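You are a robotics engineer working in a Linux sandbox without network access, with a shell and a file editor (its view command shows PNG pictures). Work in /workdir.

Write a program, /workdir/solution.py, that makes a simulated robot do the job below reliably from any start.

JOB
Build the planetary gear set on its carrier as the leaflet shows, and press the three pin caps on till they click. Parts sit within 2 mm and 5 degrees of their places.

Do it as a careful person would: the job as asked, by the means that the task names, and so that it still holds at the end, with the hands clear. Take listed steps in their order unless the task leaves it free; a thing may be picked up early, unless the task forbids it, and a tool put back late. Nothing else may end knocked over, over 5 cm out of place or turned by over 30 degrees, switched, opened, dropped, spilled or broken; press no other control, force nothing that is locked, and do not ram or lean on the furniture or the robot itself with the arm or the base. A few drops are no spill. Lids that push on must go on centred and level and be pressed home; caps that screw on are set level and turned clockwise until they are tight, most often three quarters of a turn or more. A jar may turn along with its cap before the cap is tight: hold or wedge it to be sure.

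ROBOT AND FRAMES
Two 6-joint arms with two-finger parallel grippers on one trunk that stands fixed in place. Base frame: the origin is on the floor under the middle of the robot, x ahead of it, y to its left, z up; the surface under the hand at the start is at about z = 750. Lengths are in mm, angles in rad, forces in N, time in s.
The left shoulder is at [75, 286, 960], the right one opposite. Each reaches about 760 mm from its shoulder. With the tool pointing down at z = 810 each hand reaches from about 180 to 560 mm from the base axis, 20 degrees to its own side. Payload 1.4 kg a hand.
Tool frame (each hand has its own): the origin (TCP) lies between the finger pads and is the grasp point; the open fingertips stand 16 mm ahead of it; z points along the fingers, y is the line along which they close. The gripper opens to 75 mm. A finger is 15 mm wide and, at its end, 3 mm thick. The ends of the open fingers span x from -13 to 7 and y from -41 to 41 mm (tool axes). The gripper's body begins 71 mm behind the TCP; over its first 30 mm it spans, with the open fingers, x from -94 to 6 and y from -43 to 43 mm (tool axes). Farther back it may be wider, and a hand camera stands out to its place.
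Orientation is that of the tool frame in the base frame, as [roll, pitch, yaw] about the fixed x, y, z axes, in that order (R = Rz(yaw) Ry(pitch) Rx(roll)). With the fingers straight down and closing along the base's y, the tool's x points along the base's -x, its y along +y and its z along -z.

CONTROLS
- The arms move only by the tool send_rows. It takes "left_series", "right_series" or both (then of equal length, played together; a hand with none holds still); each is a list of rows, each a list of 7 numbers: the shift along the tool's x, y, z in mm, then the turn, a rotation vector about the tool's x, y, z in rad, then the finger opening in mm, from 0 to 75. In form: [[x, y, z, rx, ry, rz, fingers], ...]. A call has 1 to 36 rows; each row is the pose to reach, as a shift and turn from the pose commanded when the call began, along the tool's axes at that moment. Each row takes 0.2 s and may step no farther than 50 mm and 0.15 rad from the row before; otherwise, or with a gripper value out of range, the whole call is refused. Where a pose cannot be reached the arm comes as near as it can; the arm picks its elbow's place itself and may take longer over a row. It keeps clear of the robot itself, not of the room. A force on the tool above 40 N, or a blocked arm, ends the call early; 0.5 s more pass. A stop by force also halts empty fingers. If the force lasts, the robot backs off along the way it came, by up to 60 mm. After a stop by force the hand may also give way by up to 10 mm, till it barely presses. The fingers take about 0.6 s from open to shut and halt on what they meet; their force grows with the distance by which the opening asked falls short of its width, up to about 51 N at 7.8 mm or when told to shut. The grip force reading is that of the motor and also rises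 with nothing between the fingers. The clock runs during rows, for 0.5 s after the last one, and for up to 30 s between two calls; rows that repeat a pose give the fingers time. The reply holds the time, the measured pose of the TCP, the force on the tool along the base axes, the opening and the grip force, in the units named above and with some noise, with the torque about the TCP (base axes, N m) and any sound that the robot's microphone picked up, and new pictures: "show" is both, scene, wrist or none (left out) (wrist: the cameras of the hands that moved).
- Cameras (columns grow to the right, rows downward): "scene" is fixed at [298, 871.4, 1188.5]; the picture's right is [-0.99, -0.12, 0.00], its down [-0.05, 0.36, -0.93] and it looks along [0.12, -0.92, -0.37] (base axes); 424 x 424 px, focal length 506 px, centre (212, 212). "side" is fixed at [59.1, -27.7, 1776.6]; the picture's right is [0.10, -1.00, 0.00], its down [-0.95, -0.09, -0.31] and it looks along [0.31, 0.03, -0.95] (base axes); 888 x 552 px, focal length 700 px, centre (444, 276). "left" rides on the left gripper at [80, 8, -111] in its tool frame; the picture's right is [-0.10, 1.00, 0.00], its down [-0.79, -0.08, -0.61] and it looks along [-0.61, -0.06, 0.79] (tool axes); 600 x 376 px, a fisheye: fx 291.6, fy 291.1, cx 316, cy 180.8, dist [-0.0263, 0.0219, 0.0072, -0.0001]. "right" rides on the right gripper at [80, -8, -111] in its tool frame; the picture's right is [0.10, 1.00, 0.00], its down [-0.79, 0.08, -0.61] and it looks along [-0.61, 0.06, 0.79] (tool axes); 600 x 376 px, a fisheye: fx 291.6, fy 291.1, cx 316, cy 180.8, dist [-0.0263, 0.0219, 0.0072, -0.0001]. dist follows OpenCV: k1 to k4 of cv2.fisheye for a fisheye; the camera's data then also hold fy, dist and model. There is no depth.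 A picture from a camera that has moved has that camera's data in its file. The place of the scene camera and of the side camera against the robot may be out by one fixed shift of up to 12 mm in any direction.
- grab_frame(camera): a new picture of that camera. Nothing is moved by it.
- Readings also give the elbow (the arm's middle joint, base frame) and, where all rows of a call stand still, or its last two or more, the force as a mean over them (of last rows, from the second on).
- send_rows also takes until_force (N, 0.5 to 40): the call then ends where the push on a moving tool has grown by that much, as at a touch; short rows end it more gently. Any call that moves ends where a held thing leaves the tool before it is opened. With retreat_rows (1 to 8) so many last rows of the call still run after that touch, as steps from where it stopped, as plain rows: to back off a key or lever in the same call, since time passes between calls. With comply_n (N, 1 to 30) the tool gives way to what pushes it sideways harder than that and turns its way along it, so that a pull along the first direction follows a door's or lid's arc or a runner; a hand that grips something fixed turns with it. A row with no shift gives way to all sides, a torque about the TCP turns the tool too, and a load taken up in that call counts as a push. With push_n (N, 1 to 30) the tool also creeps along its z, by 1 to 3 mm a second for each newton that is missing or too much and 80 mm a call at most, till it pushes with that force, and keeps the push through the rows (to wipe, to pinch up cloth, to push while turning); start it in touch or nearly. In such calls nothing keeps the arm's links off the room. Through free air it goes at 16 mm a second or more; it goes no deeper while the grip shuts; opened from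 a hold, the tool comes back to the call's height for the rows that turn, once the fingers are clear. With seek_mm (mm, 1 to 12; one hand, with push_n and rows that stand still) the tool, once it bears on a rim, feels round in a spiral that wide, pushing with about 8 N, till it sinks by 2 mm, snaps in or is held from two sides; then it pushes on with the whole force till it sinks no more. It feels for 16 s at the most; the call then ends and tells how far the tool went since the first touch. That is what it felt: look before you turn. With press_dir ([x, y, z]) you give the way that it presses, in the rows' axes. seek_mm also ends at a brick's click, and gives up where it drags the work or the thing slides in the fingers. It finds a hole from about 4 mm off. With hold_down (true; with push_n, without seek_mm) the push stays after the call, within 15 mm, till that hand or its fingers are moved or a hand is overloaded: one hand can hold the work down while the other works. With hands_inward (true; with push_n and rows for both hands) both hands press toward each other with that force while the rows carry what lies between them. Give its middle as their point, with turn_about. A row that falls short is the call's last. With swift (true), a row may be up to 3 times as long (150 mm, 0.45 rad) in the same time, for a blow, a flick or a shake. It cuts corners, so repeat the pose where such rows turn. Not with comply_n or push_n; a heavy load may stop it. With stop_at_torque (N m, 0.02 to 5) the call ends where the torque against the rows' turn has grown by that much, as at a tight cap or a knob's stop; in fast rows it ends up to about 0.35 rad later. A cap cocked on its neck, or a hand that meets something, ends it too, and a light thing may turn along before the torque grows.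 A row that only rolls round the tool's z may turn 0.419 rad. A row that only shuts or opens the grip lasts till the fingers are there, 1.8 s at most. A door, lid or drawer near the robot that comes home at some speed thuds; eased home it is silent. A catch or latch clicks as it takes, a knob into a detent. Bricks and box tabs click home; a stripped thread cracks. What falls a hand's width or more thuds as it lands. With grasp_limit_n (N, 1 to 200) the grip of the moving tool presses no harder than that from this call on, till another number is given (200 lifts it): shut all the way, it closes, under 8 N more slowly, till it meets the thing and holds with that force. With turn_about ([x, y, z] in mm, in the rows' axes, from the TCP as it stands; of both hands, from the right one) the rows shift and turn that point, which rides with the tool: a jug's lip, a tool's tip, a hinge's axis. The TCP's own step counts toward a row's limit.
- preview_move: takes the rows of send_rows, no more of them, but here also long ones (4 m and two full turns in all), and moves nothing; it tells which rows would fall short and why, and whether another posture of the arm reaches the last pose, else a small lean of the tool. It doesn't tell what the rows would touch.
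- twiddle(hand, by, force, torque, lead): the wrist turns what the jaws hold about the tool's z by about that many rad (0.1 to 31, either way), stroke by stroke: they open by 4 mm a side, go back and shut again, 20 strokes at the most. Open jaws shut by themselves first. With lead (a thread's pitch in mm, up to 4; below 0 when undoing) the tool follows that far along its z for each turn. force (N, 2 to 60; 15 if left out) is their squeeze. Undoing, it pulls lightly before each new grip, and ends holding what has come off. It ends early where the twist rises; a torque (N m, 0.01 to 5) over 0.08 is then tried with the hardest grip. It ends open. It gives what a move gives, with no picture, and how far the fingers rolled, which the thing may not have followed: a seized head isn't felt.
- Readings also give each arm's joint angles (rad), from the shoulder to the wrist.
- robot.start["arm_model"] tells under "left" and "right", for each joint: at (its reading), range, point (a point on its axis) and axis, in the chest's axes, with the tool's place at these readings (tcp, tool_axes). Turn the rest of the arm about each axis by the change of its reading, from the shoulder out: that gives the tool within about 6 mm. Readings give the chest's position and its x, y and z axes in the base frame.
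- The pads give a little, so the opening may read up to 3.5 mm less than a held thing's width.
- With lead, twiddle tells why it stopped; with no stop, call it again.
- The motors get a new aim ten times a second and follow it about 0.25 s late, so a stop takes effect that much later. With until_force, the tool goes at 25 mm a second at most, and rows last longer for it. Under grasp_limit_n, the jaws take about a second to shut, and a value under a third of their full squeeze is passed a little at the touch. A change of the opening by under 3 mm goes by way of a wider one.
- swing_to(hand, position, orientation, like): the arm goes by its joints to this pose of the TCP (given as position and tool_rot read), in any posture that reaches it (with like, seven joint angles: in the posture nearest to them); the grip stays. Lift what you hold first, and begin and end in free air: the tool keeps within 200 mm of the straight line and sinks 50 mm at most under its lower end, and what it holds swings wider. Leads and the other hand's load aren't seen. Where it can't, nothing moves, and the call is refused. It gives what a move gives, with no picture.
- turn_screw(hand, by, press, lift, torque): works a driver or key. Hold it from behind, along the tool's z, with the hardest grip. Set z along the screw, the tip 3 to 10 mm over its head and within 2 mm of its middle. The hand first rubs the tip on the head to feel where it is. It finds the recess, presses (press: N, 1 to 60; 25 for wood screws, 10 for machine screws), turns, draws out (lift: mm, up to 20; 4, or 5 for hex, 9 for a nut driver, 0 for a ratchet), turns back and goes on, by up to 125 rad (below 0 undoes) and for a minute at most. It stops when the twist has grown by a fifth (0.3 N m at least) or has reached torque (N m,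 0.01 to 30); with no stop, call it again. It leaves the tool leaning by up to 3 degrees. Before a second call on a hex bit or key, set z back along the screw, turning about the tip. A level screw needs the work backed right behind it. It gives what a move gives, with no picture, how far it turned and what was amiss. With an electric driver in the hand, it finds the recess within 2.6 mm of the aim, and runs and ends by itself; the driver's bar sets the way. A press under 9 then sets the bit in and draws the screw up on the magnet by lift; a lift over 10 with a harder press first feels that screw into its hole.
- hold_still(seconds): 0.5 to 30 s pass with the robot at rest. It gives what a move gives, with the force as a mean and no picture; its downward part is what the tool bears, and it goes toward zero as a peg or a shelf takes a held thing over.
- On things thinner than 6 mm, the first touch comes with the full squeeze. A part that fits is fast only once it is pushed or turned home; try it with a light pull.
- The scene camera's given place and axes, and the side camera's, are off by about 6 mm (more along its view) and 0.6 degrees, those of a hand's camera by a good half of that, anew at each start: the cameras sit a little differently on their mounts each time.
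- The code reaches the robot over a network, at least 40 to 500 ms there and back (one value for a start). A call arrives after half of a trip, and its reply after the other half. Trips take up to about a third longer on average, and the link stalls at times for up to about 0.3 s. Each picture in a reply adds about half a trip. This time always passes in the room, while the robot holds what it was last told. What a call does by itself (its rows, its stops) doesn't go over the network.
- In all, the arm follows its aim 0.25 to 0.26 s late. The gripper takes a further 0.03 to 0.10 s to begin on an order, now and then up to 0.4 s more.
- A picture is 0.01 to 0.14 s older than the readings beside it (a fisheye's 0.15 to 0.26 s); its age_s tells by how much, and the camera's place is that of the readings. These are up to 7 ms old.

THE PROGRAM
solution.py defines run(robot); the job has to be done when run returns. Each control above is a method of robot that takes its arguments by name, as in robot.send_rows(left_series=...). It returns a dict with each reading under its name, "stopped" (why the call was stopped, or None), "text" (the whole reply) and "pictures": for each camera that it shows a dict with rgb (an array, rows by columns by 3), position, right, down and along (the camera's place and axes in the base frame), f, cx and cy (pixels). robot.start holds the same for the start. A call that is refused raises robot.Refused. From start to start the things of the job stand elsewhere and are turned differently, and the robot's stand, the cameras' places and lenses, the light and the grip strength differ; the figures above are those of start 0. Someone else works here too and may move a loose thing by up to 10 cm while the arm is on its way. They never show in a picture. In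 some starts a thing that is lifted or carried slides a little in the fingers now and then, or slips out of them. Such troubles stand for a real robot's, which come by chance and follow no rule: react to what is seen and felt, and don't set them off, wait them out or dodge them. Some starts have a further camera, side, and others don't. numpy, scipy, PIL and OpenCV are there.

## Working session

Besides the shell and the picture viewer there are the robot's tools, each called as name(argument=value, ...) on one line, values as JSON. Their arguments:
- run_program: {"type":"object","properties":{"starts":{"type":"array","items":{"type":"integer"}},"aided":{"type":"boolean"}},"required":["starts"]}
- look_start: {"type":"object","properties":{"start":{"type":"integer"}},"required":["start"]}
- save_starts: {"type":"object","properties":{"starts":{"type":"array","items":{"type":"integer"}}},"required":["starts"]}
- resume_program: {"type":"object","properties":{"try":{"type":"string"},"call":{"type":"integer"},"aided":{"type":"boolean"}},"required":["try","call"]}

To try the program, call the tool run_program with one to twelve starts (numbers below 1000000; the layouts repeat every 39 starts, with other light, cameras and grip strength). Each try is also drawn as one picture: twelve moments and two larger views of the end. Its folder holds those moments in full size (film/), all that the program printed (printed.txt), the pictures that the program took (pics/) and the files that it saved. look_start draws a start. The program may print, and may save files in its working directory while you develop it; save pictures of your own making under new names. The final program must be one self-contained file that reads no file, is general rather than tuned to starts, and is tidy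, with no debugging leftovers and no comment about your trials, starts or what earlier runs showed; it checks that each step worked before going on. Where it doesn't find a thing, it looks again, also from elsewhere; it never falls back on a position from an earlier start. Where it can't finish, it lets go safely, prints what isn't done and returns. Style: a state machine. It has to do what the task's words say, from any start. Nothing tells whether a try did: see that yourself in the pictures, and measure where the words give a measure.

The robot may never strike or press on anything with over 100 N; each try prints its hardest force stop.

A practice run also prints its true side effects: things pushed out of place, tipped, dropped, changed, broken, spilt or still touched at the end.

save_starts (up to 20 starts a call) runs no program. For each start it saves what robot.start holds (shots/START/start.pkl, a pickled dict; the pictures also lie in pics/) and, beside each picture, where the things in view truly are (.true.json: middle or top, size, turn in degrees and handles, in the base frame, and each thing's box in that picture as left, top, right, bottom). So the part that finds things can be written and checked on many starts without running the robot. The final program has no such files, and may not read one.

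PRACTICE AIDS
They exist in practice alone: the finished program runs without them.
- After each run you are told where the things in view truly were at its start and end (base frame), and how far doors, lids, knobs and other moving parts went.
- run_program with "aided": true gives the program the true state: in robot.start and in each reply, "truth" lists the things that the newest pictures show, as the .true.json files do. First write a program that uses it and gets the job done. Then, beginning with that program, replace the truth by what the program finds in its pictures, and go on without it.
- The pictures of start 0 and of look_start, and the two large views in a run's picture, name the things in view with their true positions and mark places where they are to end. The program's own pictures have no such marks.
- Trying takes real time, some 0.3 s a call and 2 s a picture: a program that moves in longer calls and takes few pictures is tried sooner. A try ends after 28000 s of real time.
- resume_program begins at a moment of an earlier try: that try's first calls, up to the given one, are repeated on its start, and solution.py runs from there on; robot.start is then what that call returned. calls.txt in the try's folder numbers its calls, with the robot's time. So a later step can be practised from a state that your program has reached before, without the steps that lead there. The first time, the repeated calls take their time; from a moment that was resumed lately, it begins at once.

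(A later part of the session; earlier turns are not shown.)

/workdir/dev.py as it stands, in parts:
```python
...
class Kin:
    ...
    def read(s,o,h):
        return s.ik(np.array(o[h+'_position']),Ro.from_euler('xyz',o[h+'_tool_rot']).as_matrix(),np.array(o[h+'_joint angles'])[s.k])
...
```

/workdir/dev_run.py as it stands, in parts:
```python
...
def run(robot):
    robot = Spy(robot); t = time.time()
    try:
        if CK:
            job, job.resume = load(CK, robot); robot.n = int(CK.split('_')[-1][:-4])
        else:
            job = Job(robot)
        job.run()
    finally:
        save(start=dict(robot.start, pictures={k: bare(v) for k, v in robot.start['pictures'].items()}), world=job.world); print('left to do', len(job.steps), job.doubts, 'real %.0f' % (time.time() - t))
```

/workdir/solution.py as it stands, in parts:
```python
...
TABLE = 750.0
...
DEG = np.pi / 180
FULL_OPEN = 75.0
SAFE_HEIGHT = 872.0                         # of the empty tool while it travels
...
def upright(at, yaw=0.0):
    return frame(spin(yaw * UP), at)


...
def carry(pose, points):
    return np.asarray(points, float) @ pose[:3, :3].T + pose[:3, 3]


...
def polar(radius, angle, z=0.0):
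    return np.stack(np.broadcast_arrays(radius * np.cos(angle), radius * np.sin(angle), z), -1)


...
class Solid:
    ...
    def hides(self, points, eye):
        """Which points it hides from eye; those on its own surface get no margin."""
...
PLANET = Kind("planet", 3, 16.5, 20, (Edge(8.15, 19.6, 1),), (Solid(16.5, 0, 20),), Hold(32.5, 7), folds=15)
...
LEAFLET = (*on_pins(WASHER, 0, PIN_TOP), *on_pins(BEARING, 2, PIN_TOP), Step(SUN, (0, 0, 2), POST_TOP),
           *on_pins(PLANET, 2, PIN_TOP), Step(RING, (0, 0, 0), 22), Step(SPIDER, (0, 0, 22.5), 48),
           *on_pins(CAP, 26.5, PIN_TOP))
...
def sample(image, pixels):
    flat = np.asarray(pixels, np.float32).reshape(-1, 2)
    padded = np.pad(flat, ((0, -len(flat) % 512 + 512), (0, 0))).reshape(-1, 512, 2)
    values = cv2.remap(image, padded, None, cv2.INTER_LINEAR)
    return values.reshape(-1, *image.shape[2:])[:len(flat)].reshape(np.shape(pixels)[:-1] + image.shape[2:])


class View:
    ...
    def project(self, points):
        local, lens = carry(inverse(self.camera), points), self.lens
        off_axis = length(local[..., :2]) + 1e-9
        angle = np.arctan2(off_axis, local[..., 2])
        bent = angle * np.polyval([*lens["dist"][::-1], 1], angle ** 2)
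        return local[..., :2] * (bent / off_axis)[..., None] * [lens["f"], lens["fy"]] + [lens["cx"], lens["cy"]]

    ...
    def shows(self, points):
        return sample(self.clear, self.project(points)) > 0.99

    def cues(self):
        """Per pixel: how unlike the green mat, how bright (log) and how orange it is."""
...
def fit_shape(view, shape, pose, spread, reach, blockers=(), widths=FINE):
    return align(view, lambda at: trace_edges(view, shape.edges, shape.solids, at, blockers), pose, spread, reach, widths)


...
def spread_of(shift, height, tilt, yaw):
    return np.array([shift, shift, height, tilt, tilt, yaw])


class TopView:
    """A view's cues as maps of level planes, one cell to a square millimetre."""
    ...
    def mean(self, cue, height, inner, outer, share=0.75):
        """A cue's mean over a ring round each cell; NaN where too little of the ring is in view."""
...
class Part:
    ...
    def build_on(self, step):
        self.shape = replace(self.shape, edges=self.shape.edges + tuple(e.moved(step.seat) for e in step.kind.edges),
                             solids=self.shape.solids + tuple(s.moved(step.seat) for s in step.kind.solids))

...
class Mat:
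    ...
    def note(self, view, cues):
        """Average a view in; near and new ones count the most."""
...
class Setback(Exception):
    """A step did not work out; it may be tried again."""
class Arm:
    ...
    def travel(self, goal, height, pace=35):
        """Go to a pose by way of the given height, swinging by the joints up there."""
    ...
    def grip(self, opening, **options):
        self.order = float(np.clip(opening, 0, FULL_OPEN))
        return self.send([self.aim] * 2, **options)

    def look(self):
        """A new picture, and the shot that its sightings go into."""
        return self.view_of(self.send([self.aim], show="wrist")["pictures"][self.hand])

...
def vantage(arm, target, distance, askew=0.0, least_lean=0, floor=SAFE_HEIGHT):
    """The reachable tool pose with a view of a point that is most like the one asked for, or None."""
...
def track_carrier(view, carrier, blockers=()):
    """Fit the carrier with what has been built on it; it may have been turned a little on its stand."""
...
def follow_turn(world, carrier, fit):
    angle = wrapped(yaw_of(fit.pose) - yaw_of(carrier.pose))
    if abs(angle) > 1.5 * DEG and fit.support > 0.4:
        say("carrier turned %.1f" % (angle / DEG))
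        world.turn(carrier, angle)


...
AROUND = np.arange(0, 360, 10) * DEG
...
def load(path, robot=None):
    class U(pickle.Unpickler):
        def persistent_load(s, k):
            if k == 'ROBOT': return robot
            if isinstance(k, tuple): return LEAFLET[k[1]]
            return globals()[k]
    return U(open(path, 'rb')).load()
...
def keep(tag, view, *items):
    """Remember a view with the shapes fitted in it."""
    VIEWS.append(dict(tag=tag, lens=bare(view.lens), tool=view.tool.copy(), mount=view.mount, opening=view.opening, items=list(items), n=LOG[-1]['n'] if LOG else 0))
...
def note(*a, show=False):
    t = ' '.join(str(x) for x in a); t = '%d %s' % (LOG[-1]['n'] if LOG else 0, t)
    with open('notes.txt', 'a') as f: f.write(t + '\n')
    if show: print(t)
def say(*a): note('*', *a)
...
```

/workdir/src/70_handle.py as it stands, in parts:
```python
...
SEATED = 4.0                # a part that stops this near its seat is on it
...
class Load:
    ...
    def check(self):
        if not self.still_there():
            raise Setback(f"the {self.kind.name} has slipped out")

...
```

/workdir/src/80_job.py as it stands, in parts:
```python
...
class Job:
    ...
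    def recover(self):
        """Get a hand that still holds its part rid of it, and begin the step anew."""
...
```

```bash
cd /workdir && cat src/50_arm.py src/55_scout.py
```

```text
# ---------------------------------------------------------------- an arm

STAND_FRONT, STAND_TOP = 165.0, 864.0      # the robot keeps its hands this far from the slab under its arms
SHOULDER_ROOM = 70.0                       # and this far from the axis of their own shoulder
OPEN_HAND = hand_points(FULL_OPEN)
STIFFNESS = np.array([80, 80, 80, 10, 10, 10]) * 1000.0      # of the joints, N mm per rad


def under_stand(reading):
    """By how much a tool pose would have to rise for the hand to keep clear of the robot's stand."""
    points = carry(reading, OPEN_HAND)
    return np.max(STAND_TOP - points[points[:, 0] < STAND_FRONT, 2], initial=0.0)


class Setback(Exception):
    """A step did not work out; it may be tried again."""


class Arm:
    """One arm, moved by true poses: its readings corrected by the world's calibration.

    Its aim is the pose commanded, reckoned as the reading that this would lead to in free air.
    """

    def __init__(self, robot, hand, world):
        self.robot, self.hand, self.world = robot, hand, world
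        self.chain = Chain(robot.start, hand)
        self.drift, self.sway_angle, self.clicked = np.zeros(6), 0.0, False
        self._note(robot.start)
        self.aim, self.order, self.barred = self.reading, FULL_OPEN, []
        lens = robot.start["pictures"][hand]
        axes = Rotation.from_matrix(np.transpose([lens["right"], lens["down"], lens["along"]])).as_matrix()
        self.given_mount = world.mounts[hand] = inverse(self.reading) @ frame(axes, lens["position"])

    def _note(self, reply):
        axes = Rotation.from_euler("xyz", reply[self.hand + "_tool_rot"]).as_matrix()
        self.reading = frame(axes, reply[self.hand + "_position"])
        self.angles = np.array(reply[self.hand + "_joint angles"])[Chain.JOINTS]
        self.opening = reply[self.hand + "_width"]
        self.force = np.array(reply[self.hand + "_contact_force"])
        self.clicked |= any(word in str(reply.get("heard", "")) for word in ("snap", "click"))

    def effects(self, angles):
        """How the errors of joints, base and tool change the tool's pose."""
        pose, by_joints = self.chain.forward(angles)
        by_base = np.vstack([lever(pose[:3, 3] - self.chain.base)[0], np.eye(6)[3:]])
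        return np.hstack([by_joints, by_base, np.kron(np.eye(2), pose[:3, :3])])

    def error(self, angles):
        return self.effects(angles) @ self.world.errors[self.hand] + self.drift

    @property
    def pose(self):
        return nudged(self.reading, self.error(self.angles))

    def angles_for(self, goal):
        """The joint readings at which the tool is truly at goal, or None."""
        angles = self.chain.solve(goal)
        for _ in range(2):
            if angles is not None:
                angles = self.chain.solve(nudged(goal, -self.error(angles)), angles)
        return angles

    def slack(self, goal):
        return self.chain.slack(self.angles_for(goal))

    def reaches(self, goal, slack):
        """Whether the tool gets there with the hand clear of the robot's stand and of the arm's own shoulder."""
        if self.slack(goal) < slack or any(stride(goal, barred, 10) < 2 for barred in self.barred):
            return False
        reading = self.reading_for(goal)
        return not under_stand(reading) and length((carry(reading, OPEN_HAND) - self.chain.base)[:, :2]).min() > SHOULDER_ROOM

    def overhead(self, pose, height):
        """The joint readings for a pose raised to a height, and drawn in if that is too far; or None."""
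        inwards = unit((self.chain.base - pose[:3, 3]) * [1, 1, 0])
        for back in (0, 15, 30, 50):
            angles = self.angles_for(nudged(pose, np.r_[back * inwards + max(0.0, height - pose[2, 3]) * UP, 0, 0, 0]))
            if self.chain.slack(angles) > 0.02:
                return angles
        return None

    def reading_for(self, goal):
        angles = self.angles_for(goal)
        if angles is None:
            raise Setback("a pose is out of reach")
        return self.chain.forward(angles)[0]

    def send(self, aims, **options):
        """Play these commanded poses and return the last reply."""
        aims = [pose for last, aim in zip([self.aim, *aims], aims) for pose in straight(last, aim, 45)]
        for first in range(0, len(aims), 36):
            batch = aims[first:first + 36]
            rows = [[*map(float, change_to(inverse(self.aim) @ aim, np.eye(4))), self.order] for aim in batch]
            reply = self.robot.send_rows(**{self.hand + "_series": rows}, **options)
            self._note(reply)
            self.aim = batch[-1]
            if reply["stopped"] or ("out of reach" in reply["text"] and stride(self.aim, self.reading, 20) > 1):
                self.aim = self.reading
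                raise Setback(reply["stopped"] or "the arm did not get there")
        return reply

    def line_to(self, aim, pace):
        return straight(self.aim, aim, pace)

    def shift(self, offset, pace):
        self.send(self.line_to(nudged(self.aim, np.r_[offset, 0, 0, 0]), pace))

    def relax(self):
        """Take the load off whatever the tool bears on."""
        self.send(self.line_to(self.reading, 12))

    def pushing(self, reading, force, point):
        """The aim at which a point of the tool, held up at this reading, pushes with a force."""
        pose, slopes = self.chain.forward(self.angles)
        torques = slopes.T @ np.r_[force, np.cross(pose[:3, :3] @ point, force)]
        return self.chain.forward(self.angles + torques / STIFFNESS)[0] @ inverse(pose) @ reading

    def softness(self, point):
        """How far the aim has to sink for each newton of a push straight down."""
        return self.reading[2, 3] - self.pushing(self.reading, -UP, point)[2, 3]

    def swayed(self, aim, row, sway):
        """A row's aim, swaying through the middle in ever new directions to free the joints from their friction."""
        self.sway_angle += 17 * DEG
        return frame(aim[:3, :3], aim[:3, 3] + polar(sway * np.sin(row * np.pi / 3), self.sway_angle))

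    def wiggle(self, aim, sway=2.0):
        change = change_to(aim, self.aim)
        self.send([self.swayed(nudged(self.aim, change * row / 12), row, sway) for row in range(1, 13)])

    def descend(self, goal, free=0.0, push=3.0, sway=2.0, point=FINGERTIP):
        """Wiggle down to goal, or until a point of the tool bears on something with push newtons.

        Down to the height free over goal nothing is in the way, and the aim learns from what
        the readings miss it by. Returns the height over goal at which it ends.
        """
        wanted = self.reading_for(goal)
        height = self.reading[2, 3] - wanted[2, 3]
        lag = 0.0 if height > free else max(0.0, self.reading[2, 3] - self.aim[2, 3])
        while height > 0.8 and lag < (push - 0.3) * self.softness(point):
            step = np.clip(height - free if height > free + 2.5 else height, 2.5, 7.0)
            aim = raised(wanted, self.aim[2, 3] - wanted[2, 3] - step)
            if lag > 3:
                step = min(step, push * self.softness(point) - lag + 1)
                aim = self.pushing(raised(wanted, height), -UP * (lag + step) / self.softness(point), point)
            self.wiggle(aim, sway)
            steering, before, height = height > free + 0.5, height, self.reading[2, 3] - wanted[2, 3]
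            lag = max(0.0, lag + step - (before - height))
            if steering and lag < 2:
                self.aim = nudged(self.aim, change_to(raised(self.reading, -lag), self.aim) * [0.7, 0.7, 1, 0.7, 0.7, 0.7])
            note("descend", change_to(self.reading, wanted)[:3], change_to(self.reading, wanted)[3:] / DEG, "lead", change_to(self.aim, self.reading)[:3], "lag %.1f" % lag, self.force)
        return height

    def rock(self, goal, point, tilt, twist):
        """Bear down on a part that is held up over goal, tilting it round and round. Returns its height afterwards."""
        wanted = self.reading_for(goal)
        level = raised(wanted, self.reading[2, 3] - wanted[2, 3])
        pivot, start, aims = carry(level, point), self.sway_angle, []
        for row in range(1, 25):
            turn = polar(tilt * min(3, row, 24 - row) / 3, start + row * np.pi / 6, twist * np.sin(row * np.pi / 6))
            for share in (1, 0.6, 0.3, 0):
                aim = self.pushing(frame(spin(share * turn), pivot) @ frame(at=-pivot) @ level, -3 * UP, point)
                if self.chain.slack(self.chain.solve(aim, self.angles)) > 0.02:
                    break
            aims.append(self.swayed(aim, row, 5))
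        self.send(aims)
        note("rock", change_to(self.reading, wanted)[:3], change_to(self.reading, wanted)[3:] / DEG, "lead", change_to(self.aim, self.reading)[:3], self.force)
        return self.reading[2, 3] - wanted[2, 3]

    def swing(self, stops, pace):
        """The rows' poses from one set of joint readings to another, without a dip and over the stand."""
        poses = [self.chain.forward(angles)[0] for angles in np.linspace(*stops, 81)]
        floor, index = np.linspace(poses[0][2, 3], poses[-1][2, 3], 81), np.arange(81)
        needs = [max(under_stand(pose), z - pose[2, 3]) for pose, z in zip(poses, floor)]
        poses = [raised(pose, np.max(needs - 2.0 * abs(index - k))) for k, pose in enumerate(poses)]
        rows = np.cumsum([0] + [stride(b, a, pace) for a, b in zip(poses, poses[1:])])
        return [poses[k] for k in np.searchsorted(rows, np.linspace(0, rows[-1], int(rows[-1]) + 2) - 1e-9)]

    def travel(self, goal, height, pace=35):
        """Go to a pose by way of the given height, swinging by the joints up there."""
        if length(self.aim[:3, 3] - self.reading[:3, 3]) > 12:
            self.relax()
        stops = [self.angles if self.pose[2, 3] > height else self.overhead(self.pose, height)]
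        self.drift = np.zeros(6)
        stops.append(self.overhead(goal, height))
        if any(angles is None for angles in stops):
            raise Setback("the way is out of reach")
        swing = self.swing(stops, pace)
        self.barred.append(goal)
        self.send(self.line_to(swing[0], pace) + swing[1:] + straight(swing[-1], self.reading_for(goal), pace))
        self.barred.pop()

    def grip(self, opening):
        self.order = float(np.clip(opening, 0, FULL_OPEN))
        self.send([self.aim] * 2)

    def look(self):
        """A new picture, and the shot that its sightings go into."""
        return self.view_of(self.send([self.aim], show="wrist")["pictures"][self.hand])

    def view_of(self, picture):
        axes = Rotation.from_matrix(np.transpose([picture["right"], picture["down"], picture["along"]])).as_matrix()
        self.reading = frame(axes, picture["position"]) @ inverse(self.given_mount)
        shot = Shot(self.hand, self.reading, self.effects(self.angles))
        return View(picture, self.pose, self.world.mounts[self.hand], self.opening), shot


# ---------------------------------------------------------------- looking around

WORKPLACE = np.array([420.0, 65.0, TABLE + DISC_HEIGHT])      # where the hands first look for the carrier
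CALIBRATION_VIEWS = ((330, 0, 0), (260, 0, 0), (240, 50, 0), (240, -50, 0), (250, 20, 30), (250, -20, 25),
                     (300, 30, 0), (300, -30, 0), (300, 0, 20))                   # distance, askew, least lean
SURVEY_ROWS = ((150, 0), (255, 0), (350, 8), (395, 25))       # the camera's x and the hand's lean
SURVEY_LINES = {"left": (60, 240, 420), "right": (0, -160, -330)}


def viewpoint(arm, eye, heading, lean):
    axes = tool_axes(heading, lean)
    return frame(axes, eye - axes @ arm.world.mounts[arm.hand][:3, 3])


def vantage(arm, target, distance, askew=0.0, least_lean=0, floor=SAFE_HEIGHT):
    """The reachable tool pose with a view of a point that is most like the one asked for, or None."""
    out = target - arm.chain.base
    for turn, lean in product((0, 40, -40, 80, -80), least_lean + np.r_[0:41:5, -10, -20]):
        heading, slant = np.arctan2(out[1], out[0]) + askew + turn * DEG, (lean + 23) * DEG
        pose = viewpoint(arm, target - distance * polar(np.sin(slant), heading, -np.cos(slant)), heading, lean * DEG)
        pose = raised(pose, max(0.0, floor - pose[2, 3], under_stand(nudged(pose, np.array([-20, 0, -20, 0, 0, 0])))))
        if arm.reaches(pose, 0.08):
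            return pose
    return None


def top_view(view):
    """The top view of the piece of table that a view shows best."""
    height = view.eye[2] - TABLE
    ahead = unit(view.camera[:2, 2])
    return TopView(view, view.eye[:2] + 0.65 * height * ahead, int(min(0.95 * height, 240)))


def track_carrier(view, carrier, blockers=()):
    """Fit the carrier with what has been built on it; it may have been turned a little on its stand."""
    spread = spread_of(4, 3, 1 * DEG, 1.5 * DEG)
    fit = fit_shape(view, carrier.shape, carrier.pose, spread, 8, blockers)
    pose = best_turn(view, carrier.shape, fit.pose, 12, blockers)
    if abs(wrapped(yaw_of(pose) - yaw_of(fit.pose))) > 1 * DEG:
        return max(fit, fit_shape(view, carrier.shape, pose, spread, 2, blockers), key=lambda fit: fit.support)
    return fit


def follow_turn(world, carrier, fit):
    angle = wrapped(yaw_of(fit.pose) - yaw_of(carrier.pose))
    if abs(angle) > 1.5 * DEG and fit.support > 0.4:
        say("carrier turned %.1f" % (angle / DEG))
        world.turn(carrier, angle)


def learn_from(arm, view, shot):
    """Adjust map and calibration to a new shot, and take its drift as the arm's."""
    world = arm.world
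    world.shots.append(shot)
    world.adjust()
    if any(part.trusted for part, _, _ in shot.sights):
        arm.drift = shot.drift
    view.tool = arm.pose


def observe(arm):
    """Take a picture and bring the map up to date with it. Returns the parts that it shows."""
    world = arm.world
    view, shot = arm.look()
    top, carrier, shown = top_view(view), world.of_kind(CARRIER)[0], {}
    fit = fit_shape(view, carrier.shape, carrier.pose, spread_of(4, 3, 1 * DEG, 1.5 * DEG), 8)
    items = []
    if fit.good(0.5, 0.3):
        world.add_sight(shot, view, carrier, fit.pose)
        items.append((carrier.shape, fit.pose, "%.2f" % fit.support))
    for kind, fit in detect(top, KINDS[1:], [(carrier.shape, carrier.pose)]):
        if length(fit.pose[:2, 3] - carrier.place) < 80:
            continue
        items.append((kind, fit.pose, "%s %.2f" % (kind.name[:3], fit.support)))
        sight = fit.pose[:3, 3] - view.eye
        part = next((p for p in world.of_kind(kind) if p not in shown and
                     length(np.cross(unit(sight), p.pose[:3, 3] - view.eye)) < 5 + 0.035 * length(sight)), None)
        if part is None:
            part = Part(kind, upright([*fit.pose[:2, 3], TABLE], yaw_of(fit.pose)))
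            world.parts.append(part)
        else:
            part.trusted = True
        world.add_sight(shot, view, part, fit.pose)
        shown[part] = min(1.0, (fit.support - 0.42) / 0.22)
    keep("observe", view, *items)
    for part in world.standing():
        weight = min(2.0, (280 / length(part.pose[:3, 3] - view.eye)) ** 2)
        if part in shown:
            part.belief = min(part.belief + weight * shown[part], 4.0)
        elif part is not carrier and top.would_show(part):
            part.belief -= 0.6 * weight
            part.present = part.belief > 0
    learn_from(arm, view, shot)
    world.mat.note(view, top.cues)
    return shown


def calibrate_camera(arm, views):
    """Set the camera's place on the hand by where its pictures show the open fingers."""
    lens = dict(views[0].lens, rgb=np.mean([view.rgb for view in views], 0))
    fit = fit_fingers(View(lens, np.eye(4), arm.given_mount, views[0].opening))
    note("mount", arm.hand, fit.pose[:3, 3], fit.support)
    if fit.support > 0.45:
        views[-1].mount = arm.world.mounts[arm.hand] = inverse(fit.pose) @ arm.given_mount


def calibrate_arm(arm, carrier):
    """View the carrier from several sides, finding it first if need be. Returns it."""
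    world, views, sightings = arm.world, [], 0
    arm.order = FULL_OPEN
    for index, (distance, askew, lean) in enumerate(CALIBRATION_VIEWS):
        target = carrier.pose[:3, 3] if carrier else WORKPLACE + polar(70.0 * (index > 0), 2.4 * index)
        pose = vantage(arm, target, distance if sightings else 330, askew * DEG, lean, SAFE_HEIGHT + 20)
        if pose is None or sightings == 6:
            continue
        arm.travel(pose, SAFE_HEIGHT + 20)
        view, shot = arm.look()
        views.append(view)
        calibrate_camera(arm, views)
        found = detect(TopView(view, target[:2], 130 if sightings else 200), [CARRIER])
        note("calib", arm.hand, index, [(f.pose[:3, 3], f.support) for _, f in found])
        keep("calib", view, *[(CARRIER, f.pose, "%.2f" % f.support) for _, f in found])
        for _, fit in found[:1]:
            if carrier is None:
                carrier = Part(CARRIER, upright([*fit.pose[:2, 3], rest_height(CARRIER)], yaw_of(fit.pose)), 9, trusted=True)
                world.parts.append(carrier)
            world.add_sight(shot, view, carrier, fit.pose)
            learn_from(arm, view, shot)
            sightings += 1
    if sightings < 2:
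        raise Setback("the carrier is not in sight")
    return carrier


def survey_side(arm, round_=0):
    """Observe the arm's half of the table; each round looks from other places."""
    shift = polar(45.0 * (round_ > 0), 2.4 * round_, -12.0 * round_)
    arm.order = FULL_OPEN
    for line, y in enumerate(SURVEY_LINES[arm.hand]):
        for x, lean in SURVEY_ROWS[::1 if line % 2 else -1]:
            pose = viewpoint(arm, shift + [x, y, 1000], 0, lean * DEG)
            if arm.reaches(pose, 0.05):
                arm.travel(pose, SAFE_HEIGHT)
                observe(arm)
```

```bash
cd /workdir && cat src/60_plan.py src/70_handle.py
```

```text
# ---------------------------------------------------------------- choosing a grip

LEANS = np.array([0, 10, -10, 20, -20, 30, -30, 40, 50, 52]) * DEG
AROUND = np.arange(0, 360, 10) * DEG
CARRY_HEIGHT = 852.0                       # nothing on the table reaches so high
HANDOVER = np.array([320.0, 20.0])         # a place that both arms reach well
STOP_COST = 3.0
FINGER_ROOM = 5.0                          # gap on either side of a part between open fingers


@dataclass(frozen=True)
class Grip:
    """A way of standing the hand over an upright part."""
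    kind: Kind
    lean: float
    heading: float
    side: int = 0           # on which side of the tool the axis of a part gripped aside lies
    cost: float = 0.0

    def pose(self, part_pose):
        """The tool's pose; the part's axis crosses the pads where they reach lowest."""
        hold, axes = self.kind.hold, tool_axes(self.heading, self.lean)
        overlap = min(3.0, 0.75 * (self.kind.height - hold.tips))
        slope, way = abs(np.tan(self.lean)) + 1e-6, 1 if self.lean >= 0 else -1
        ahead = way * np.clip(overlap * (1 / slope - slope) / 2, 0, 7)
        corner = carry(upright(part_pose[:3, 3], self.heading), [-ahead, -self.side * hold.aside, hold.tips])
        return frame(axes, corner - axes @ (FINGERTIP * [way, 1, 1]))

    @property
    def carry_height(self):
        """The tool's height at which both it and the part clear everything."""
        return max(SAFE_HEIGHT, CARRY_HEIGHT + self.pose(np.eye(4))[2, 3])


def crowding(world, points, obstacles):
    """A cost for hand points that come close to parts, to the stand or to anything else on the table."""
    gaps = [solid.clearance(carry(inverse(part.pose), points)) for part in obstacles for solid in part.shape.solids]
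    gaps.append(max(-2.0, world.mat.clearance(points)))
    return float(np.sum(np.maximum(0, 1 - np.array(gaps) / 7) ** 2) * 4 + 50 * (min(gaps[:-1], default=1) < 0.5))


def grips_at(arm, kind, part_pose, lean, side, headings, obstacles):
    """The grips at a place that the arm can reach, the roomiest first."""
    points = hand_points(kind.hold.width + 2 * FINGER_ROOM)
    near = [part for part in obstacles if length(part.place - part_pose[:2, 3]) < part.kind.radius + 170]
    out = part_pose[:3, 3] - arm.chain.base
    grips = []
    for heading in headings:
        askew = abs(wrapped(heading - np.arctan2(out[1], out[0])))
        if askew < 105 * DEG:
            grip = Grip(kind, lean, heading, side)
            cost = crowding(arm.world, carry(grip.pose(part_pose), points), near) + 0.3 * askew ** 2
            cost += 6 * sum(length(place - part_pose[:2, 3]) < 12 and abs(wrapped(heading - failed)) < 25 * DEG
                            for place, failed in arm.world.failures)
            grips.append(replace(grip, cost=cost))
    for grip in sorted(grips, key=lambda grip: grip.cost):
        pose = grip.pose(part_pose)
        above = [raised(pose, 38)]
        if part_pose[2, 3] > TABLE + 25:
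            above = [raised(pose, 56), raised(replace(grip, lean=lean - 7 * DEG).pose(part_pose), 25)]
        if (grip.cost < 40 and arm.reaches(pose, 0.1) and all(arm.slack(high) > 0.03 for high in above)
                and arm.overhead(pose, grip.carry_height) is not None):
            yield grip


@dataclass
class Route:
    """How one arm takes a part from where it is to a goal: its seat, or a stop on the table."""
    arm: Arm
    pick: Grip
    put: Grip
    goal: np.ndarray
    cost: float

    @property
    def final(self):
        return self.goal[2, 3] > TABLE + 1


def plan_route(arms, part, goal):
    """The best route of one of the arms for a part to the goal pose, or None."""
    kind, final, best = part.kind, goal[2, 3] > TABLE + 1, None
    turned, slant = final and kind is SPIDER, part.slant
    uphill = np.arctan2(slant[0], -slant[1]) + np.array([0, 180, 10, 190, -10, 170]) * DEG
    approaches = uphill if part.aslant else AROUND
    for lean, arm, side in product(LEANS, arms, (-1, 1) if kind.hold.aside else (0,)):
        awkward = (lean / ((15 if final else 25) * DEG)) ** 2 + (lean < 0)
        if best and best.cost < awkward:
            continue
        obstacles = [other for other in arm.world.standing() if other is not part and other.belief > 1]
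        for pick in islice(grips_at(arm, kind, part.pose, lean, side, approaches, obstacles), 12 if turned else 1):
            headings = pick.heading + yaw_of(goal) - yaw_of(part.pose) + np.arange(3) * 2 * np.pi / 3 if turned else AROUND
            for put in islice(grips_at(arm, kind, goal, lean, side, headings, obstacles), 1):
                cost = awkward + pick.cost + put.cost
                if not best or cost < best.cost:
                    best = Route(arm, pick, put, goal, cost)
    return best


def free_spots(world, kind, near):
    """Poses on the table where a part can be set down with room around it, the handiest first."""
    places = np.stack(np.meshgrid(np.arange(260.0, 500, 12), np.arange(-300.0, 400, 12)), -1).reshape(-1, 2)
    gaps = [length(places - part.place) - part.kind.radius - 20 * (part.kind is CARRIER) for part in world.standing()]
    room = np.min(gaps + [world.mat.at(world.mat.room, places)], 0) - kind.radius
    score = np.where(room > 14, np.minimum(room, 40) - length(places - near) / 8, -np.inf)
    while np.isfinite(score.max()):
        place = places[score.argmax()]
        yield upright([*place, TABLE])
        score[length(places - place) < 70] = -np.inf


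def plan(arms, part, seat):
    """The route straight to the seat or, where that is awkward, to a stop on the way."""
    world = arms[0].world
    world.mat.refresh(world.standing())
    direct = None if part.kind is WASHER and part.perched else plan_route(arms, part, seat)
    if direct and (part.handed or direct.cost < STOP_COST + 1):
        return direct
    for spot in islice(free_spots(world, part.kind, HANDOVER), 6):
        first = plan_route(arms, part, spot)
        second = first and plan_route(arms, replace(part, pose=spot, normals=[]), seat)
        if second:
            return direct if direct and direct.cost < first.cost + STOP_COST + second.cost else first
    return direct


# ---------------------------------------------------------------- handling a part

SEATED = 4.0                # a part that stops this near its seat is on it
SNAP_LIMIT = 32.0           # the hardest push on a cap
ATTEMPTS = ((0, 0, 0), (0, 0, 1), (2, 0, -1), (-2, 0, 0.5), (0, 0, -0.5))      # ahead, aside, share of the twist


@dataclass
class Load:
    """A part in the fingers."""
    arm: Arm
    kind: Kind
    grip: Grip
    held: np.ndarray        # its pose in the tool's frame

    def still_there(self):
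        return self.arm.opening > 4

    def check(self):
        if not self.still_there():
            raise Setback(f"the {self.kind.name} has slipped out")

    def tool_for(self, grip, pose, height=0.0, turn=0.0):
        """The tool's pose that brings the part to this height over a pose."""
        heading = grip.heading + turn
        if self.kind is SPIDER and pose[2, 3] > TABLE + 1:
            heading -= wrapped(yaw_of(frame(tool_axes(grip.heading, grip.lean)) @ self.held) - yaw_of(pose), 2 * np.pi / 3)
        axes = tool_axes(heading, grip.lean)
        return frame(axes, pose[:3, 3] + height * UP - axes @ self.held[:3, 3])

    def gauge(self):
        """See how the part lies in the fingers while it still stands where it was."""
        view, _ = self.arm.look()
        fit = fit_shape(view, self.kind, view.tool @ self.held, spread_of(2, 0.2, 0.7 * DEG, 2 * DEG), 8)
        moved = change_to(inverse(view.tool) @ fit.pose, self.held)
        note("gauge", moved[:3], moved[3:] / DEG, "%.2f %.2f" % (fit.support, fit.seen)); keep("gauge " + self.kind.name, view, (self.kind, fit.pose, "%.2f" % fit.support))
        if fit.support > 0.25:
            self.held = inverse(view.tool) @ fit.pose

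    def watch(self, carrier=None):
        """See whether the part has slid down in the fingers and, in the same picture, where the hand is over the carrier."""
        self.check()
        view, _ = self.arm.look()
        pose, spread = view.tool @ self.held, spread_of(0.3, 2, 0.7 * DEG, 1 * DEG)
        fits = [fit_shape(view, self.kind, raised(pose, -slide), spread, 2) for slide in (0, 3, 6, 9)]
        fit = max(fits, key=lambda fit: fit.support - 0.12 * (pose[2, 3] - fit.pose[2, 3] > 3.5))
        items = [(self.kind, fit.pose, "%.2f" % fit.support)]
        note("held", " ".join("%.1f:%.2f" % (f.pose[2, 3] - pose[2, 3], f.support) for f in fits), change_to(fit.pose, pose)[:2], change_to(fit.pose, pose)[3:] / DEG)
        if fit.support > 0.3 and pose[2, 3] - fit.pose[2, 3] > 3.5:
            self.held = inverse(view.tool) @ fit.pose
            say("SLID")
        if carrier:
            fit = track_carrier(view, carrier, [(view.tool @ self.held, self.kind.solids)])
            items.append((carrier.shape, fit.pose, "%.2f" % fit.support))
            note("carrier", change_to(fit.pose, carrier.pose)[:3], change_to(fit.pose, carrier.pose)[3:] / DEG, "%.2f %.2f" % (fit.support, fit.seen))
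            if fit.good(0.3, 0.1):
                follow_turn(self.arm.world, carrier, fit)
                self.arm.drift = self.arm.drift + change_to(carrier.pose @ inverse(fit.pose) @ view.tool, view.tool)
        keep("held " + self.kind.name, view, *items)

    def release(self):
        self.arm.relax()
        self.arm.grip(max(self.kind.hold.width, self.arm.opening) + 8)


def pick_up(arm, grip, part):
    """Close the fingers on a part where a last look shows it."""
    kind = part.kind
    seen = part.pose if part.perched else upright([*part.place, TABLE], yaw_of(part.pose))
    arm.order = kind.hold.width + 2 * FINGER_ROOM
    arm.travel(raised(grip.pose(seen), kind.height - kind.hold.tips + 17 + 12 * part.aslant), SAFE_HEIGHT)
    if not part.aslant:
        view, _ = arm.look()
        fit = fit_shape(view, kind, seen, spread_of(4, 0.5, 0.5 * DEG, 3 * DEG), 10)
        keep("pre " + kind.name, view, (kind, fit.pose, "%.2f" % fit.support))
        note("pregrasp", kind.name, change_to(fit.pose, seen)[:3], "%.2f %.2f" % (fit.support, fit.seen))
        if fit.support < 0.22:
            raise Setback(f"the {kind.name} is no longer there")
        seen = upright([*fit.pose[:2, 3], seen[2, 3]], yaw_of(fit.pose))
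    goal = grip.pose(seen)
    if kind is WASHER:
        left = arm.descend(raised(goal, -6), free=10, push=2.5, sway=1.2) - 6
        note("table touched at %.2f" % left)
    elif arm.descend(goal, sway=1.5) > 4:
        raise Setback(f"the fingers met something on their way round the {kind.name}")
    load = Load(arm, kind, grip, inverse(arm.pose) @ seen)
    arm.grip(0)
    load.held[1, 3] = grip.side * kind.hold.aside
    if kind is RING:
        load.held[0, 3] = (inverse(goal) @ seen)[0, 3] - 4
    note("gripped", arm.opening, change_to(arm.pose, goal)[:3], "held", load.held[:3, 3])
    if abs(arm.opening - kind.hold.width + 1) > 3.5:
        load.release()
        raise Setback(f"the fingers did not close on the {kind.name}")
    load.gauge()
    return load


def set_down(load, grip, spot):
    """Stand the part on the table. Returns its pose."""
    arm = load.arm
    arm.travel(load.tool_for(grip, spot, 18), grip.carry_height)
    load.watch()
    arm.descend(load.tool_for(grip, spot, -6), free=10, push=2, sway=1.2, point=load.held[:3, 3])
    load.check()
    pose = arm.pose @ load.held
    load.release()
    return upright([*pose[:2, 3], TABLE], yaw_of(pose))


def feel_for_pin(load, hover):
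    """Push a part with a wide bore against the pin inside it from three sides. Returns how far off the pin is."""
    arm, point = load.arm, load.held[:3, 3]
    arm.descend(hover, free=9, point=point)
    wanted, places = arm.reading_for(hover), []
    for way in polar(1, np.arange(3) * 2 * np.pi / 3):
        arm.wiggle(arm.pushing(nudged(wanted, np.r_[4 * way, 0, 0, 0]), 1.2 * way, point))
        places.append(carry(arm.reading, point) - carry(wanted, point))
    note("felt", *places, np.mean(places, 0))
    return np.mean(places, 0) * [1, 1, 0]


def lower(load, goal, free):
    """Lower the part towards a goal, rocking it wherever it is held up. Returns the height at which it ends."""
    arm, point, hold, stalls = load.arm, load.held[:3, 3], load.kind.hold, 0
    height = arm.descend(goal, free, point=point)
    while height > SEATED + 3 and stalls < 2:
        say("  blocked at %.1f" % (height - 3), change_to(arm.pose, raised(goal, 3))[:2])
        before, height = height, arm.rock(goal, point, hold.tilt * DEG, hold.twist * DEG)
        if height < before - 2.5:
            height = arm.descend(goal, np.inf, point=point)
        else:
            stalls += 1
    load.check()
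    return height


def press(load):
    """Push a cap down until it clicks. Returns whether it did."""
    arm = load.arm
    level = arm.reading
    for force in np.arange(6, SNAP_LIMIT, 2.5):
        if not arm.clicked:
            arm.send(arm.line_to(arm.pushing(level, -force * UP, load.held[:3, 3]), 3))
            note("press", force, arm.pose[:3, 3], arm.force)
    return arm.clicked


def insert(load, grip, carrier, step):
    """Lower the part onto its seat; where it does not go in, lift it and try a little aside."""
    arm, kind, entry = load.arm, load.kind, step.entry - step.seat[2]
    arm.travel(load.tool_for(grip, carrier.pose @ upright(step.seat), entry + 19), grip.carry_height)
    arm.clicked = False
    for ahead, aside, turn in ATTEMPTS:
        load.watch(carrier)
        arm.descend(load.tool_for(grip, carrier.pose @ upright(step.seat), entry + 8))
        load.watch(carrier)
        seat, turn = carrier.pose @ upright(step.seat), turn * kind.hold.twist * DEG
        target, free = nudged(seat, np.r_[spin(grip.heading * UP) @ [ahead, aside, 0], 0, 0, 0]), entry + 4
        if kind is PLANET:
            target, free = nudged(seat, np.r_[feel_for_pin(load, load.tool_for(grip, seat, 25, turn)), 0, 0, 0]), 24
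        goal = load.tool_for(grip, target, -3, turn)
        height = lower(load, goal, free) - 3
        say("  lowered to %.1f" % height, change_to(arm.pose, load.tool_for(grip, seat, 0, turn))[:3], arm.force)
        if height < SEATED and (kind is not CAP or press(load)):
            return
        arm.relax()
        arm.wiggle(raised(arm.aim, entry + 19 - height))
    raise Setback(f"the {kind.name} does not go in")


def height_over_seat(view, carrier, step):
    """How high over its seat a view shows the step's part, or None if it is not there."""
    kind = step.kind
    base = track_carrier(view, carrier, [(carrier.pose @ upright(step.seat), kind.solids)]).pose
    seat, spread = base @ upright(step.seat), spread_of(0.3, 1.5, 0.5 * DEG, 1 * DEG)
    fits = [fit_shape(view, kind, raised(seat, height), spread, 2, [(base, carrier.shape.solids)])
            for height in np.arange(0, step.entry - step.seat[2] + 3, 3.0)]
    best = max(fits, key=lambda fit: fit.support)
    note("seated?", kind.name, " ".join("%.1f:%.2f" % (f.pose[2, 3] - seat[2, 3], f.support) for f in fits))
    keep("after " + kind.name, view, (carrier.shape, base), (kind, best.pose, "%.2f" % best.support))
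    return 0.0
```

```bash
cd /workdir && cat src/80_job.py
```

```text
# ---------------------------------------------------------------- the job

PATIENCE = 10               # setbacks borne in one step
SEARCHES = 3                # surveys of the whole table for one missing part


class Job:
    """The state machine: each state is a method that returns the next one."""

    def __init__(self, robot):
        self.robot, self.world = robot, World()
        self.arms = [Arm(robot, hand, self.world) for hand in HANDS]
        self.parked, self.steps, self.doubts, self.setbacks, self.searches = [], list(LEAFLET), [], 0, 0
        self.carrier = self.part = self.route = self.load = self.lost_at = None

    def run(self):
        state = resumed(self) or self.calibrate
        while state:
            try:
                checkpoint(self, state)
                state = state()
            except (Setback, self.robot.Refused, np.linalg.LinAlgError) as trouble:
                print("Setback:", trouble); note("SETBACK", trouble)
                self.setbacks += 1
                state = self.recover if self.setbacks < PATIENCE + 3 else self.give_up if self.setbacks < PATIENCE + 6 else None

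    @property
    def seat(self):
        return self.carrier.pose @ upright(self.steps[0].seat)

    def park(self, arm):
        if arm not in self.parked:
            side = 1 if arm.hand == "left" else -1
            arm.travel(frame(tool_axes(side * 30 * DEG, 10 * DEG), [280, side * 420, 1000]), SAFE_HEIGHT)
            self.parked.append(arm)

    def use(self, arm):
        """Clear the way for this arm."""
        for other in self.arms:
            if other is not arm:
                self.park(other)
        self.parked = [other for other in self.parked if other is not arm]
        return arm

    def look_at(self, arm, target, distance, askew=0.0):
        """Observe a point from above, if the arm can. Returns the parts that it saw."""
        pose = vantage(arm, target, distance, askew)
        if pose is None:
            return []
        self.use(arm).travel(pose, SAFE_HEIGHT)
        if arm.order < FULL_OPEN:
            arm.grip(FULL_OPEN)
        return observe(arm)

    def all_found(self, kind):
        return sum(part.belief > 1 for part in self.world.of_kind(kind)) >= sum(step.kind is kind for step in self.steps)

    # ------------------------------------------------------------ states

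    def calibrate(self):
        for arm in self.arms:
            self.carrier = calibrate_arm(self.use(arm), self.carrier)
        return self.survey

    def survey(self):
        for arm in reversed(self.arms):
            survey_side(self.use(arm), self.searches)
        for p in sorted(self.world.standing(), key=lambda p: p.kind.name): note("map", p.kind.name, p.pose[:3, 3], "%.1f" % p.belief, p.slant / DEG)
        return self.choose

    def choose(self):
        """Settle on the part for the next step."""
        if not self.steps:
            return self.finish
        if self.setbacks >= PATIENCE:
            return self.give_up
        if self.lost_at is not None:
            return self.search
        for self.part in self.world.of_kind(self.steps[0].kind):
            self.route = plan(self.arms, self.part, self.seat)
            if self.route:
                return self.inspect
        self.searches += 1
        say("SURVEY for", self.steps[0].kind.name)
        return self.survey if self.searches <= SEARCHES else self.give_up

    def search(self):
        """Look round the place where a part was lost."""
        target, self.lost_at = np.array([*self.lost_at, TABLE]), None
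        say("SEARCH", self.steps[0].kind.name, target)
        arm = min(self.arms, key=lambda arm: length(target - arm.chain.base) - 80 * (arm not in self.parked))
        for distance, askew in ((300, 0), (260, 45), (260, -45)):
            if not self.all_found(self.steps[0].kind):
                self.look_at(arm, target, distance, askew * DEG)
        return self.choose

    def inspect(self):
        """Make sure from close by that the part is what and where the map says; a washer's slant takes two views."""
        part, arm, sightings = self.part, self.route.arm, 0
        for askew in (0, 40, -40):
            sightings += part in self.look_at(arm, part.pose[:3, 3], 215, askew * DEG)
            sure = sightings > (part.kind is WASHER) and part.belief > 1.5
            if sure or not part.present:
                break
        note("inspected", part.kind.name, part.pose[:3, 3], "%.1f" % part.belief, part.slant / DEG, sightings)
        self.route = sure and plan(self.arms, part, self.seat)
        if self.route:
            return self.pick
        say("not confirmed", part.kind.name, part.place, "%.1f" % part.belief, sightings)
        part.present, self.lost_at = False, part.place
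        return self.choose

    def pick(self):
        r = self.route
        say("STEP", 15 - len(self.steps), self.part.kind.name, self.part.pose[:3, 3], r.arm.hand, "lean %.0f pick %.0f put %.0f" % (r.pick.lean / DEG, r.pick.heading / DEG, r.put.heading / DEG), "cost %.1f" % r.cost, "" if r.final else "via %s" % r.goal[:2, 3])
        arm, part = self.use(self.route.arm), self.part
        self.world.failures.append((part.place, self.route.pick.heading))
        self.load = pick_up(arm, self.route.pick, part)
        part.present = False
        self.world.mat.vacate(part)
        arm.relax()
        arm.shift(22 * UP, 6)
        self.load.check()
        return self.place if self.route.final else self.set_aside

    def set_aside(self):
        pose = set_down(self.load, self.route.put, self.route.goal)
        self.world.parts.append(Part(self.load.kind, pose, belief=5, handed=True))
        self.load = None
        return self.choose

    def place(self):
        load, arm, step = self.load, self.load.arm, self.steps[0]
        self.world.failures.append((self.seat[:2, 3], self.route.put.heading))
        insert(load, self.route.put, self.carrier, step)
        load.release()
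        self.load = None
        arm.shift((step.entry - step.seat[2] + 20) * UP, 8)
        return self.check

    def check(self):
        """See that the part has stayed on its seat."""
        step, arm = self.steps[0], self.route.arm
        arm.grip(FULL_OPEN)
        height = height_over_seat(arm.look()[0], self.carrier, step)
        self.carrier.build_on(self.steps.pop(0))
        self.world.failures.clear()
        self.setbacks = self.searches = 0
        return self.choose

    def recover(self):
        """Get a hand that still holds its part rid of it, and begin the step anew."""
        load = self.load
        if load and load.still_there():
            load.arm.relax()
            self.world.mat.refresh(self.world.standing())
            for spot in islice(free_spots(self.world, load.kind, self.part.place), 12):
                for grip in grips_at(load.arm, load.kind, spot, load.grip.lean, load.grip.side, AROUND, self.world.standing()):
                    self.route = Route(load.arm, load.grip, grip, spot, 0)
                    return self.set_aside
            raise Setback(f"there is no place for the {load.kind.name}")
        if load:
            self.lost_at, self.load = load.arm.pose[:2, 3], None
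        return self.choose if self.carrier else self.calibrate

    def give_up(self):
        if self.load:
            load, self.load = self.load, None
            load.arm.descend(raised(load.arm.pose, TABLE - load.arm.pose[2, 3]), free=np.inf)
            load.release()
        return self.finish

    def finish(self):
        for arm in self.arms:
            self.park(arm)


def run(robot):
    job = Job(robot)
    job.run()
    for amiss in [f"a {step.kind.name} is not in its place" for step in job.steps] + job.doubts:
        print("Not done:", amiss)
```

```bash
cd /workdir && python3 - <<'EOF'
import re
p='src/70_handle.py'; s=open(p).read()
i=s.index('def height_over_seat')
s=s[:i]+'''def on_seat(arm, carrier, step):
    """Whether a new picture shows the step's part on its seat. A planet is known by the washer that it hides."""
    kind, view = step.kind, arm.look()[0]
    base = track_carrier(view, carrier, [(carrier.pose @ upright(step.seat), kind.solids)])
    follow_turn(arm.world, carrier, base)
    seat = base.pose @ upright(step.seat)
    if kind is PLANET:
        washer = carry(seat, polar(10.3, AROUND))
        orange = sample(view.cues()[..., TopView.ORANGE], view.project(washer))
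        note("seated?", kind.name, "base %.2f" % base.support, "shown %.2f orange %.2f" % (view.shows(washer).mean(), np.mean(orange > 0.5)))
        keep("after " + kind.name, view, (carrier.shape, base.pose), (kind, seat))
        return view.shows(washer).mean() > 0.6 and np.mean(orange > 0.5) < 0.1
    fit = fit_shape(view, kind, seat, spread_of(0.3, 1.5, 0.5 * DEG, 1 * DEG), 2, [(base.pose, carrier.shape.solids)])
    note("seated?", kind.name, "base %.2f" % base.support, "%.1f:%.2f %.2f" % (fit.pose[2, 3] - seat[2, 3], fit.support, fit.seen))
    keep("after " + kind.name, view, (carrier.shape, base.pose), (kind, fit.pose, "%.2f" % fit.support))
    return fit.support > 0.25 and fit.pose[2, 3] - seat[2, 3] < SEATED
'''
open(p,'w').write(s)

p='src/80_job.py'; s=open(p).read()
s=s.replace('''        self.parked, self.steps, self.doubts, self.setbacks, self.searches = [], list(LEAFLET), [], 0, 0
        self.carrier = self.part = self.route = self.load = self.lost_at = None
''','''        self.steps, self.parked, self.clues, self.setbacks, self.searches = list(LEAFLET), [], [], 0, 0
        self.carrier = self.part = self.route = self.load = None
''')
s=s.replace('''        if self.lost_at is not None:
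''','''        if self.clues:
''')
s=s.replace('''        target, self.lost_at = np.array([*self.lost_at, TABLE]), None
''','''        target = np.array([*self.clues.pop(), TABLE])
''')
s=s.replace('''        part.present, self.lost_at = False, part.place
''','''        part.present, self.clues = False, [part.place]
''')
s=s.replace('''            self.lost_at, self.load = load.arm.pose[:2, 3], None
''','''            self.clues, self.load = [self.part.place, load.arm.pose[:2, 3]], None
''')
i=s.index('    def check(self):'); j=s.index('    def recover(self):')
s=s[:i]+'''    def check(self):
        """See that the part has stayed on its seat, from other sides if need be."""
        step, arm = self.steps[0], self.route.arm
        arm.grip(FULL_OPEN)
        seen = on_seat(arm, self.carrier, step)
        for askew in (0, 50, -50):
            pose = None if seen else vantage(arm, self.seat[:3, 3], 190, askew * DEG)
            if pose is not None:
                say("CHECK AGAIN")
                arm.travel(pose, SAFE_HEIGHT)
                seen = on_seat(arm, self.carrier, step)
        if not seen:
            self.clues = [self.carrier.place]
            raise Setback(f"the {step.kind.name} has not stayed on its seat")
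        self.carrier.build_on(self.steps.pop(0))
        self.world.failures.clear()
        self.setbacks = self.searches = 0
        return self.choose

'''+s[j:]
s=s.replace('''    for amiss in [f"a {step.kind.name} is not in its place" for step in job.steps] + job.doubts:
        print("Not done:", amiss)''','''    for step in job.steps:
        print(f"Not done: a {step.kind.name} is not in its place")''')
open(p,'w').write(s)
p='dev_run.py'; s=open(p).read()
s=s.replace(", job.doubts,",",")
open(p,'w').write(s)
EOF
cat dev_run.py summ.py; ./build.sh dev_run.py && python3 -c "import solution" && python3 -m pyflakes solution.py 2>/dev/null | head
```

```text
CK = None
def checkpoint(job, state):
    note('STATE', state.__name__)
    if state.__name__ in ('choose', 'place'): dump((job, state.__name__), 'ck_%d.pkl' % job.robot.n)
def resumed(job): return getattr(job, job.resume) if hasattr(job, 'resume') else None
def run(robot):
    robot = Spy(robot); t = time.time()
    try:
        if CK:
            job, job.resume = load(CK, robot); robot.n = int(CK.split('_')[-1][:-4])
        else:
            job = Job(robot)
        job.run()
    finally:
        save(start=dict(robot.start, pictures={k: bare(v) for k, v in robot.start['pictures'].items()}), world=job.world); print('left to do', len(job.steps), 'real %.0f' % (time.time() - t))
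import sys,glob,re
for d in sorted(glob.glob('runs/%s*'%sys.argv[1]),key=lambda d:int(d.split('start')[-1].split('_')[0])):
    out=[]
    for l in open(d+'/notes.txt'):
        w=l.split()
        if ' * STEP' in l:
            m=re.search(r'\] (left|right) lean (\S+)',l);out.append('|%s%s%s%s%s'%(w[4][:2],'' if len(sys.argv)<3 else '@'+w[0],m[1][0].upper(),m[2] if m[2]!='0' else '','v' if 'via' in l else ''))
        elif 'lowered to' in l: out.append('%.0f'%float(w[4]))
        elif 'SETBACK' in l: out.append('!'+''.join(x[0] for x in w[2:]))
        elif 'SURVEY' in l: out.append('SURVEY')
    s=' '.join(out);s=re.sub(r'( !\w+)(\1)+',r'\1*',s)
    print(d.split('start')[-1],s)
```

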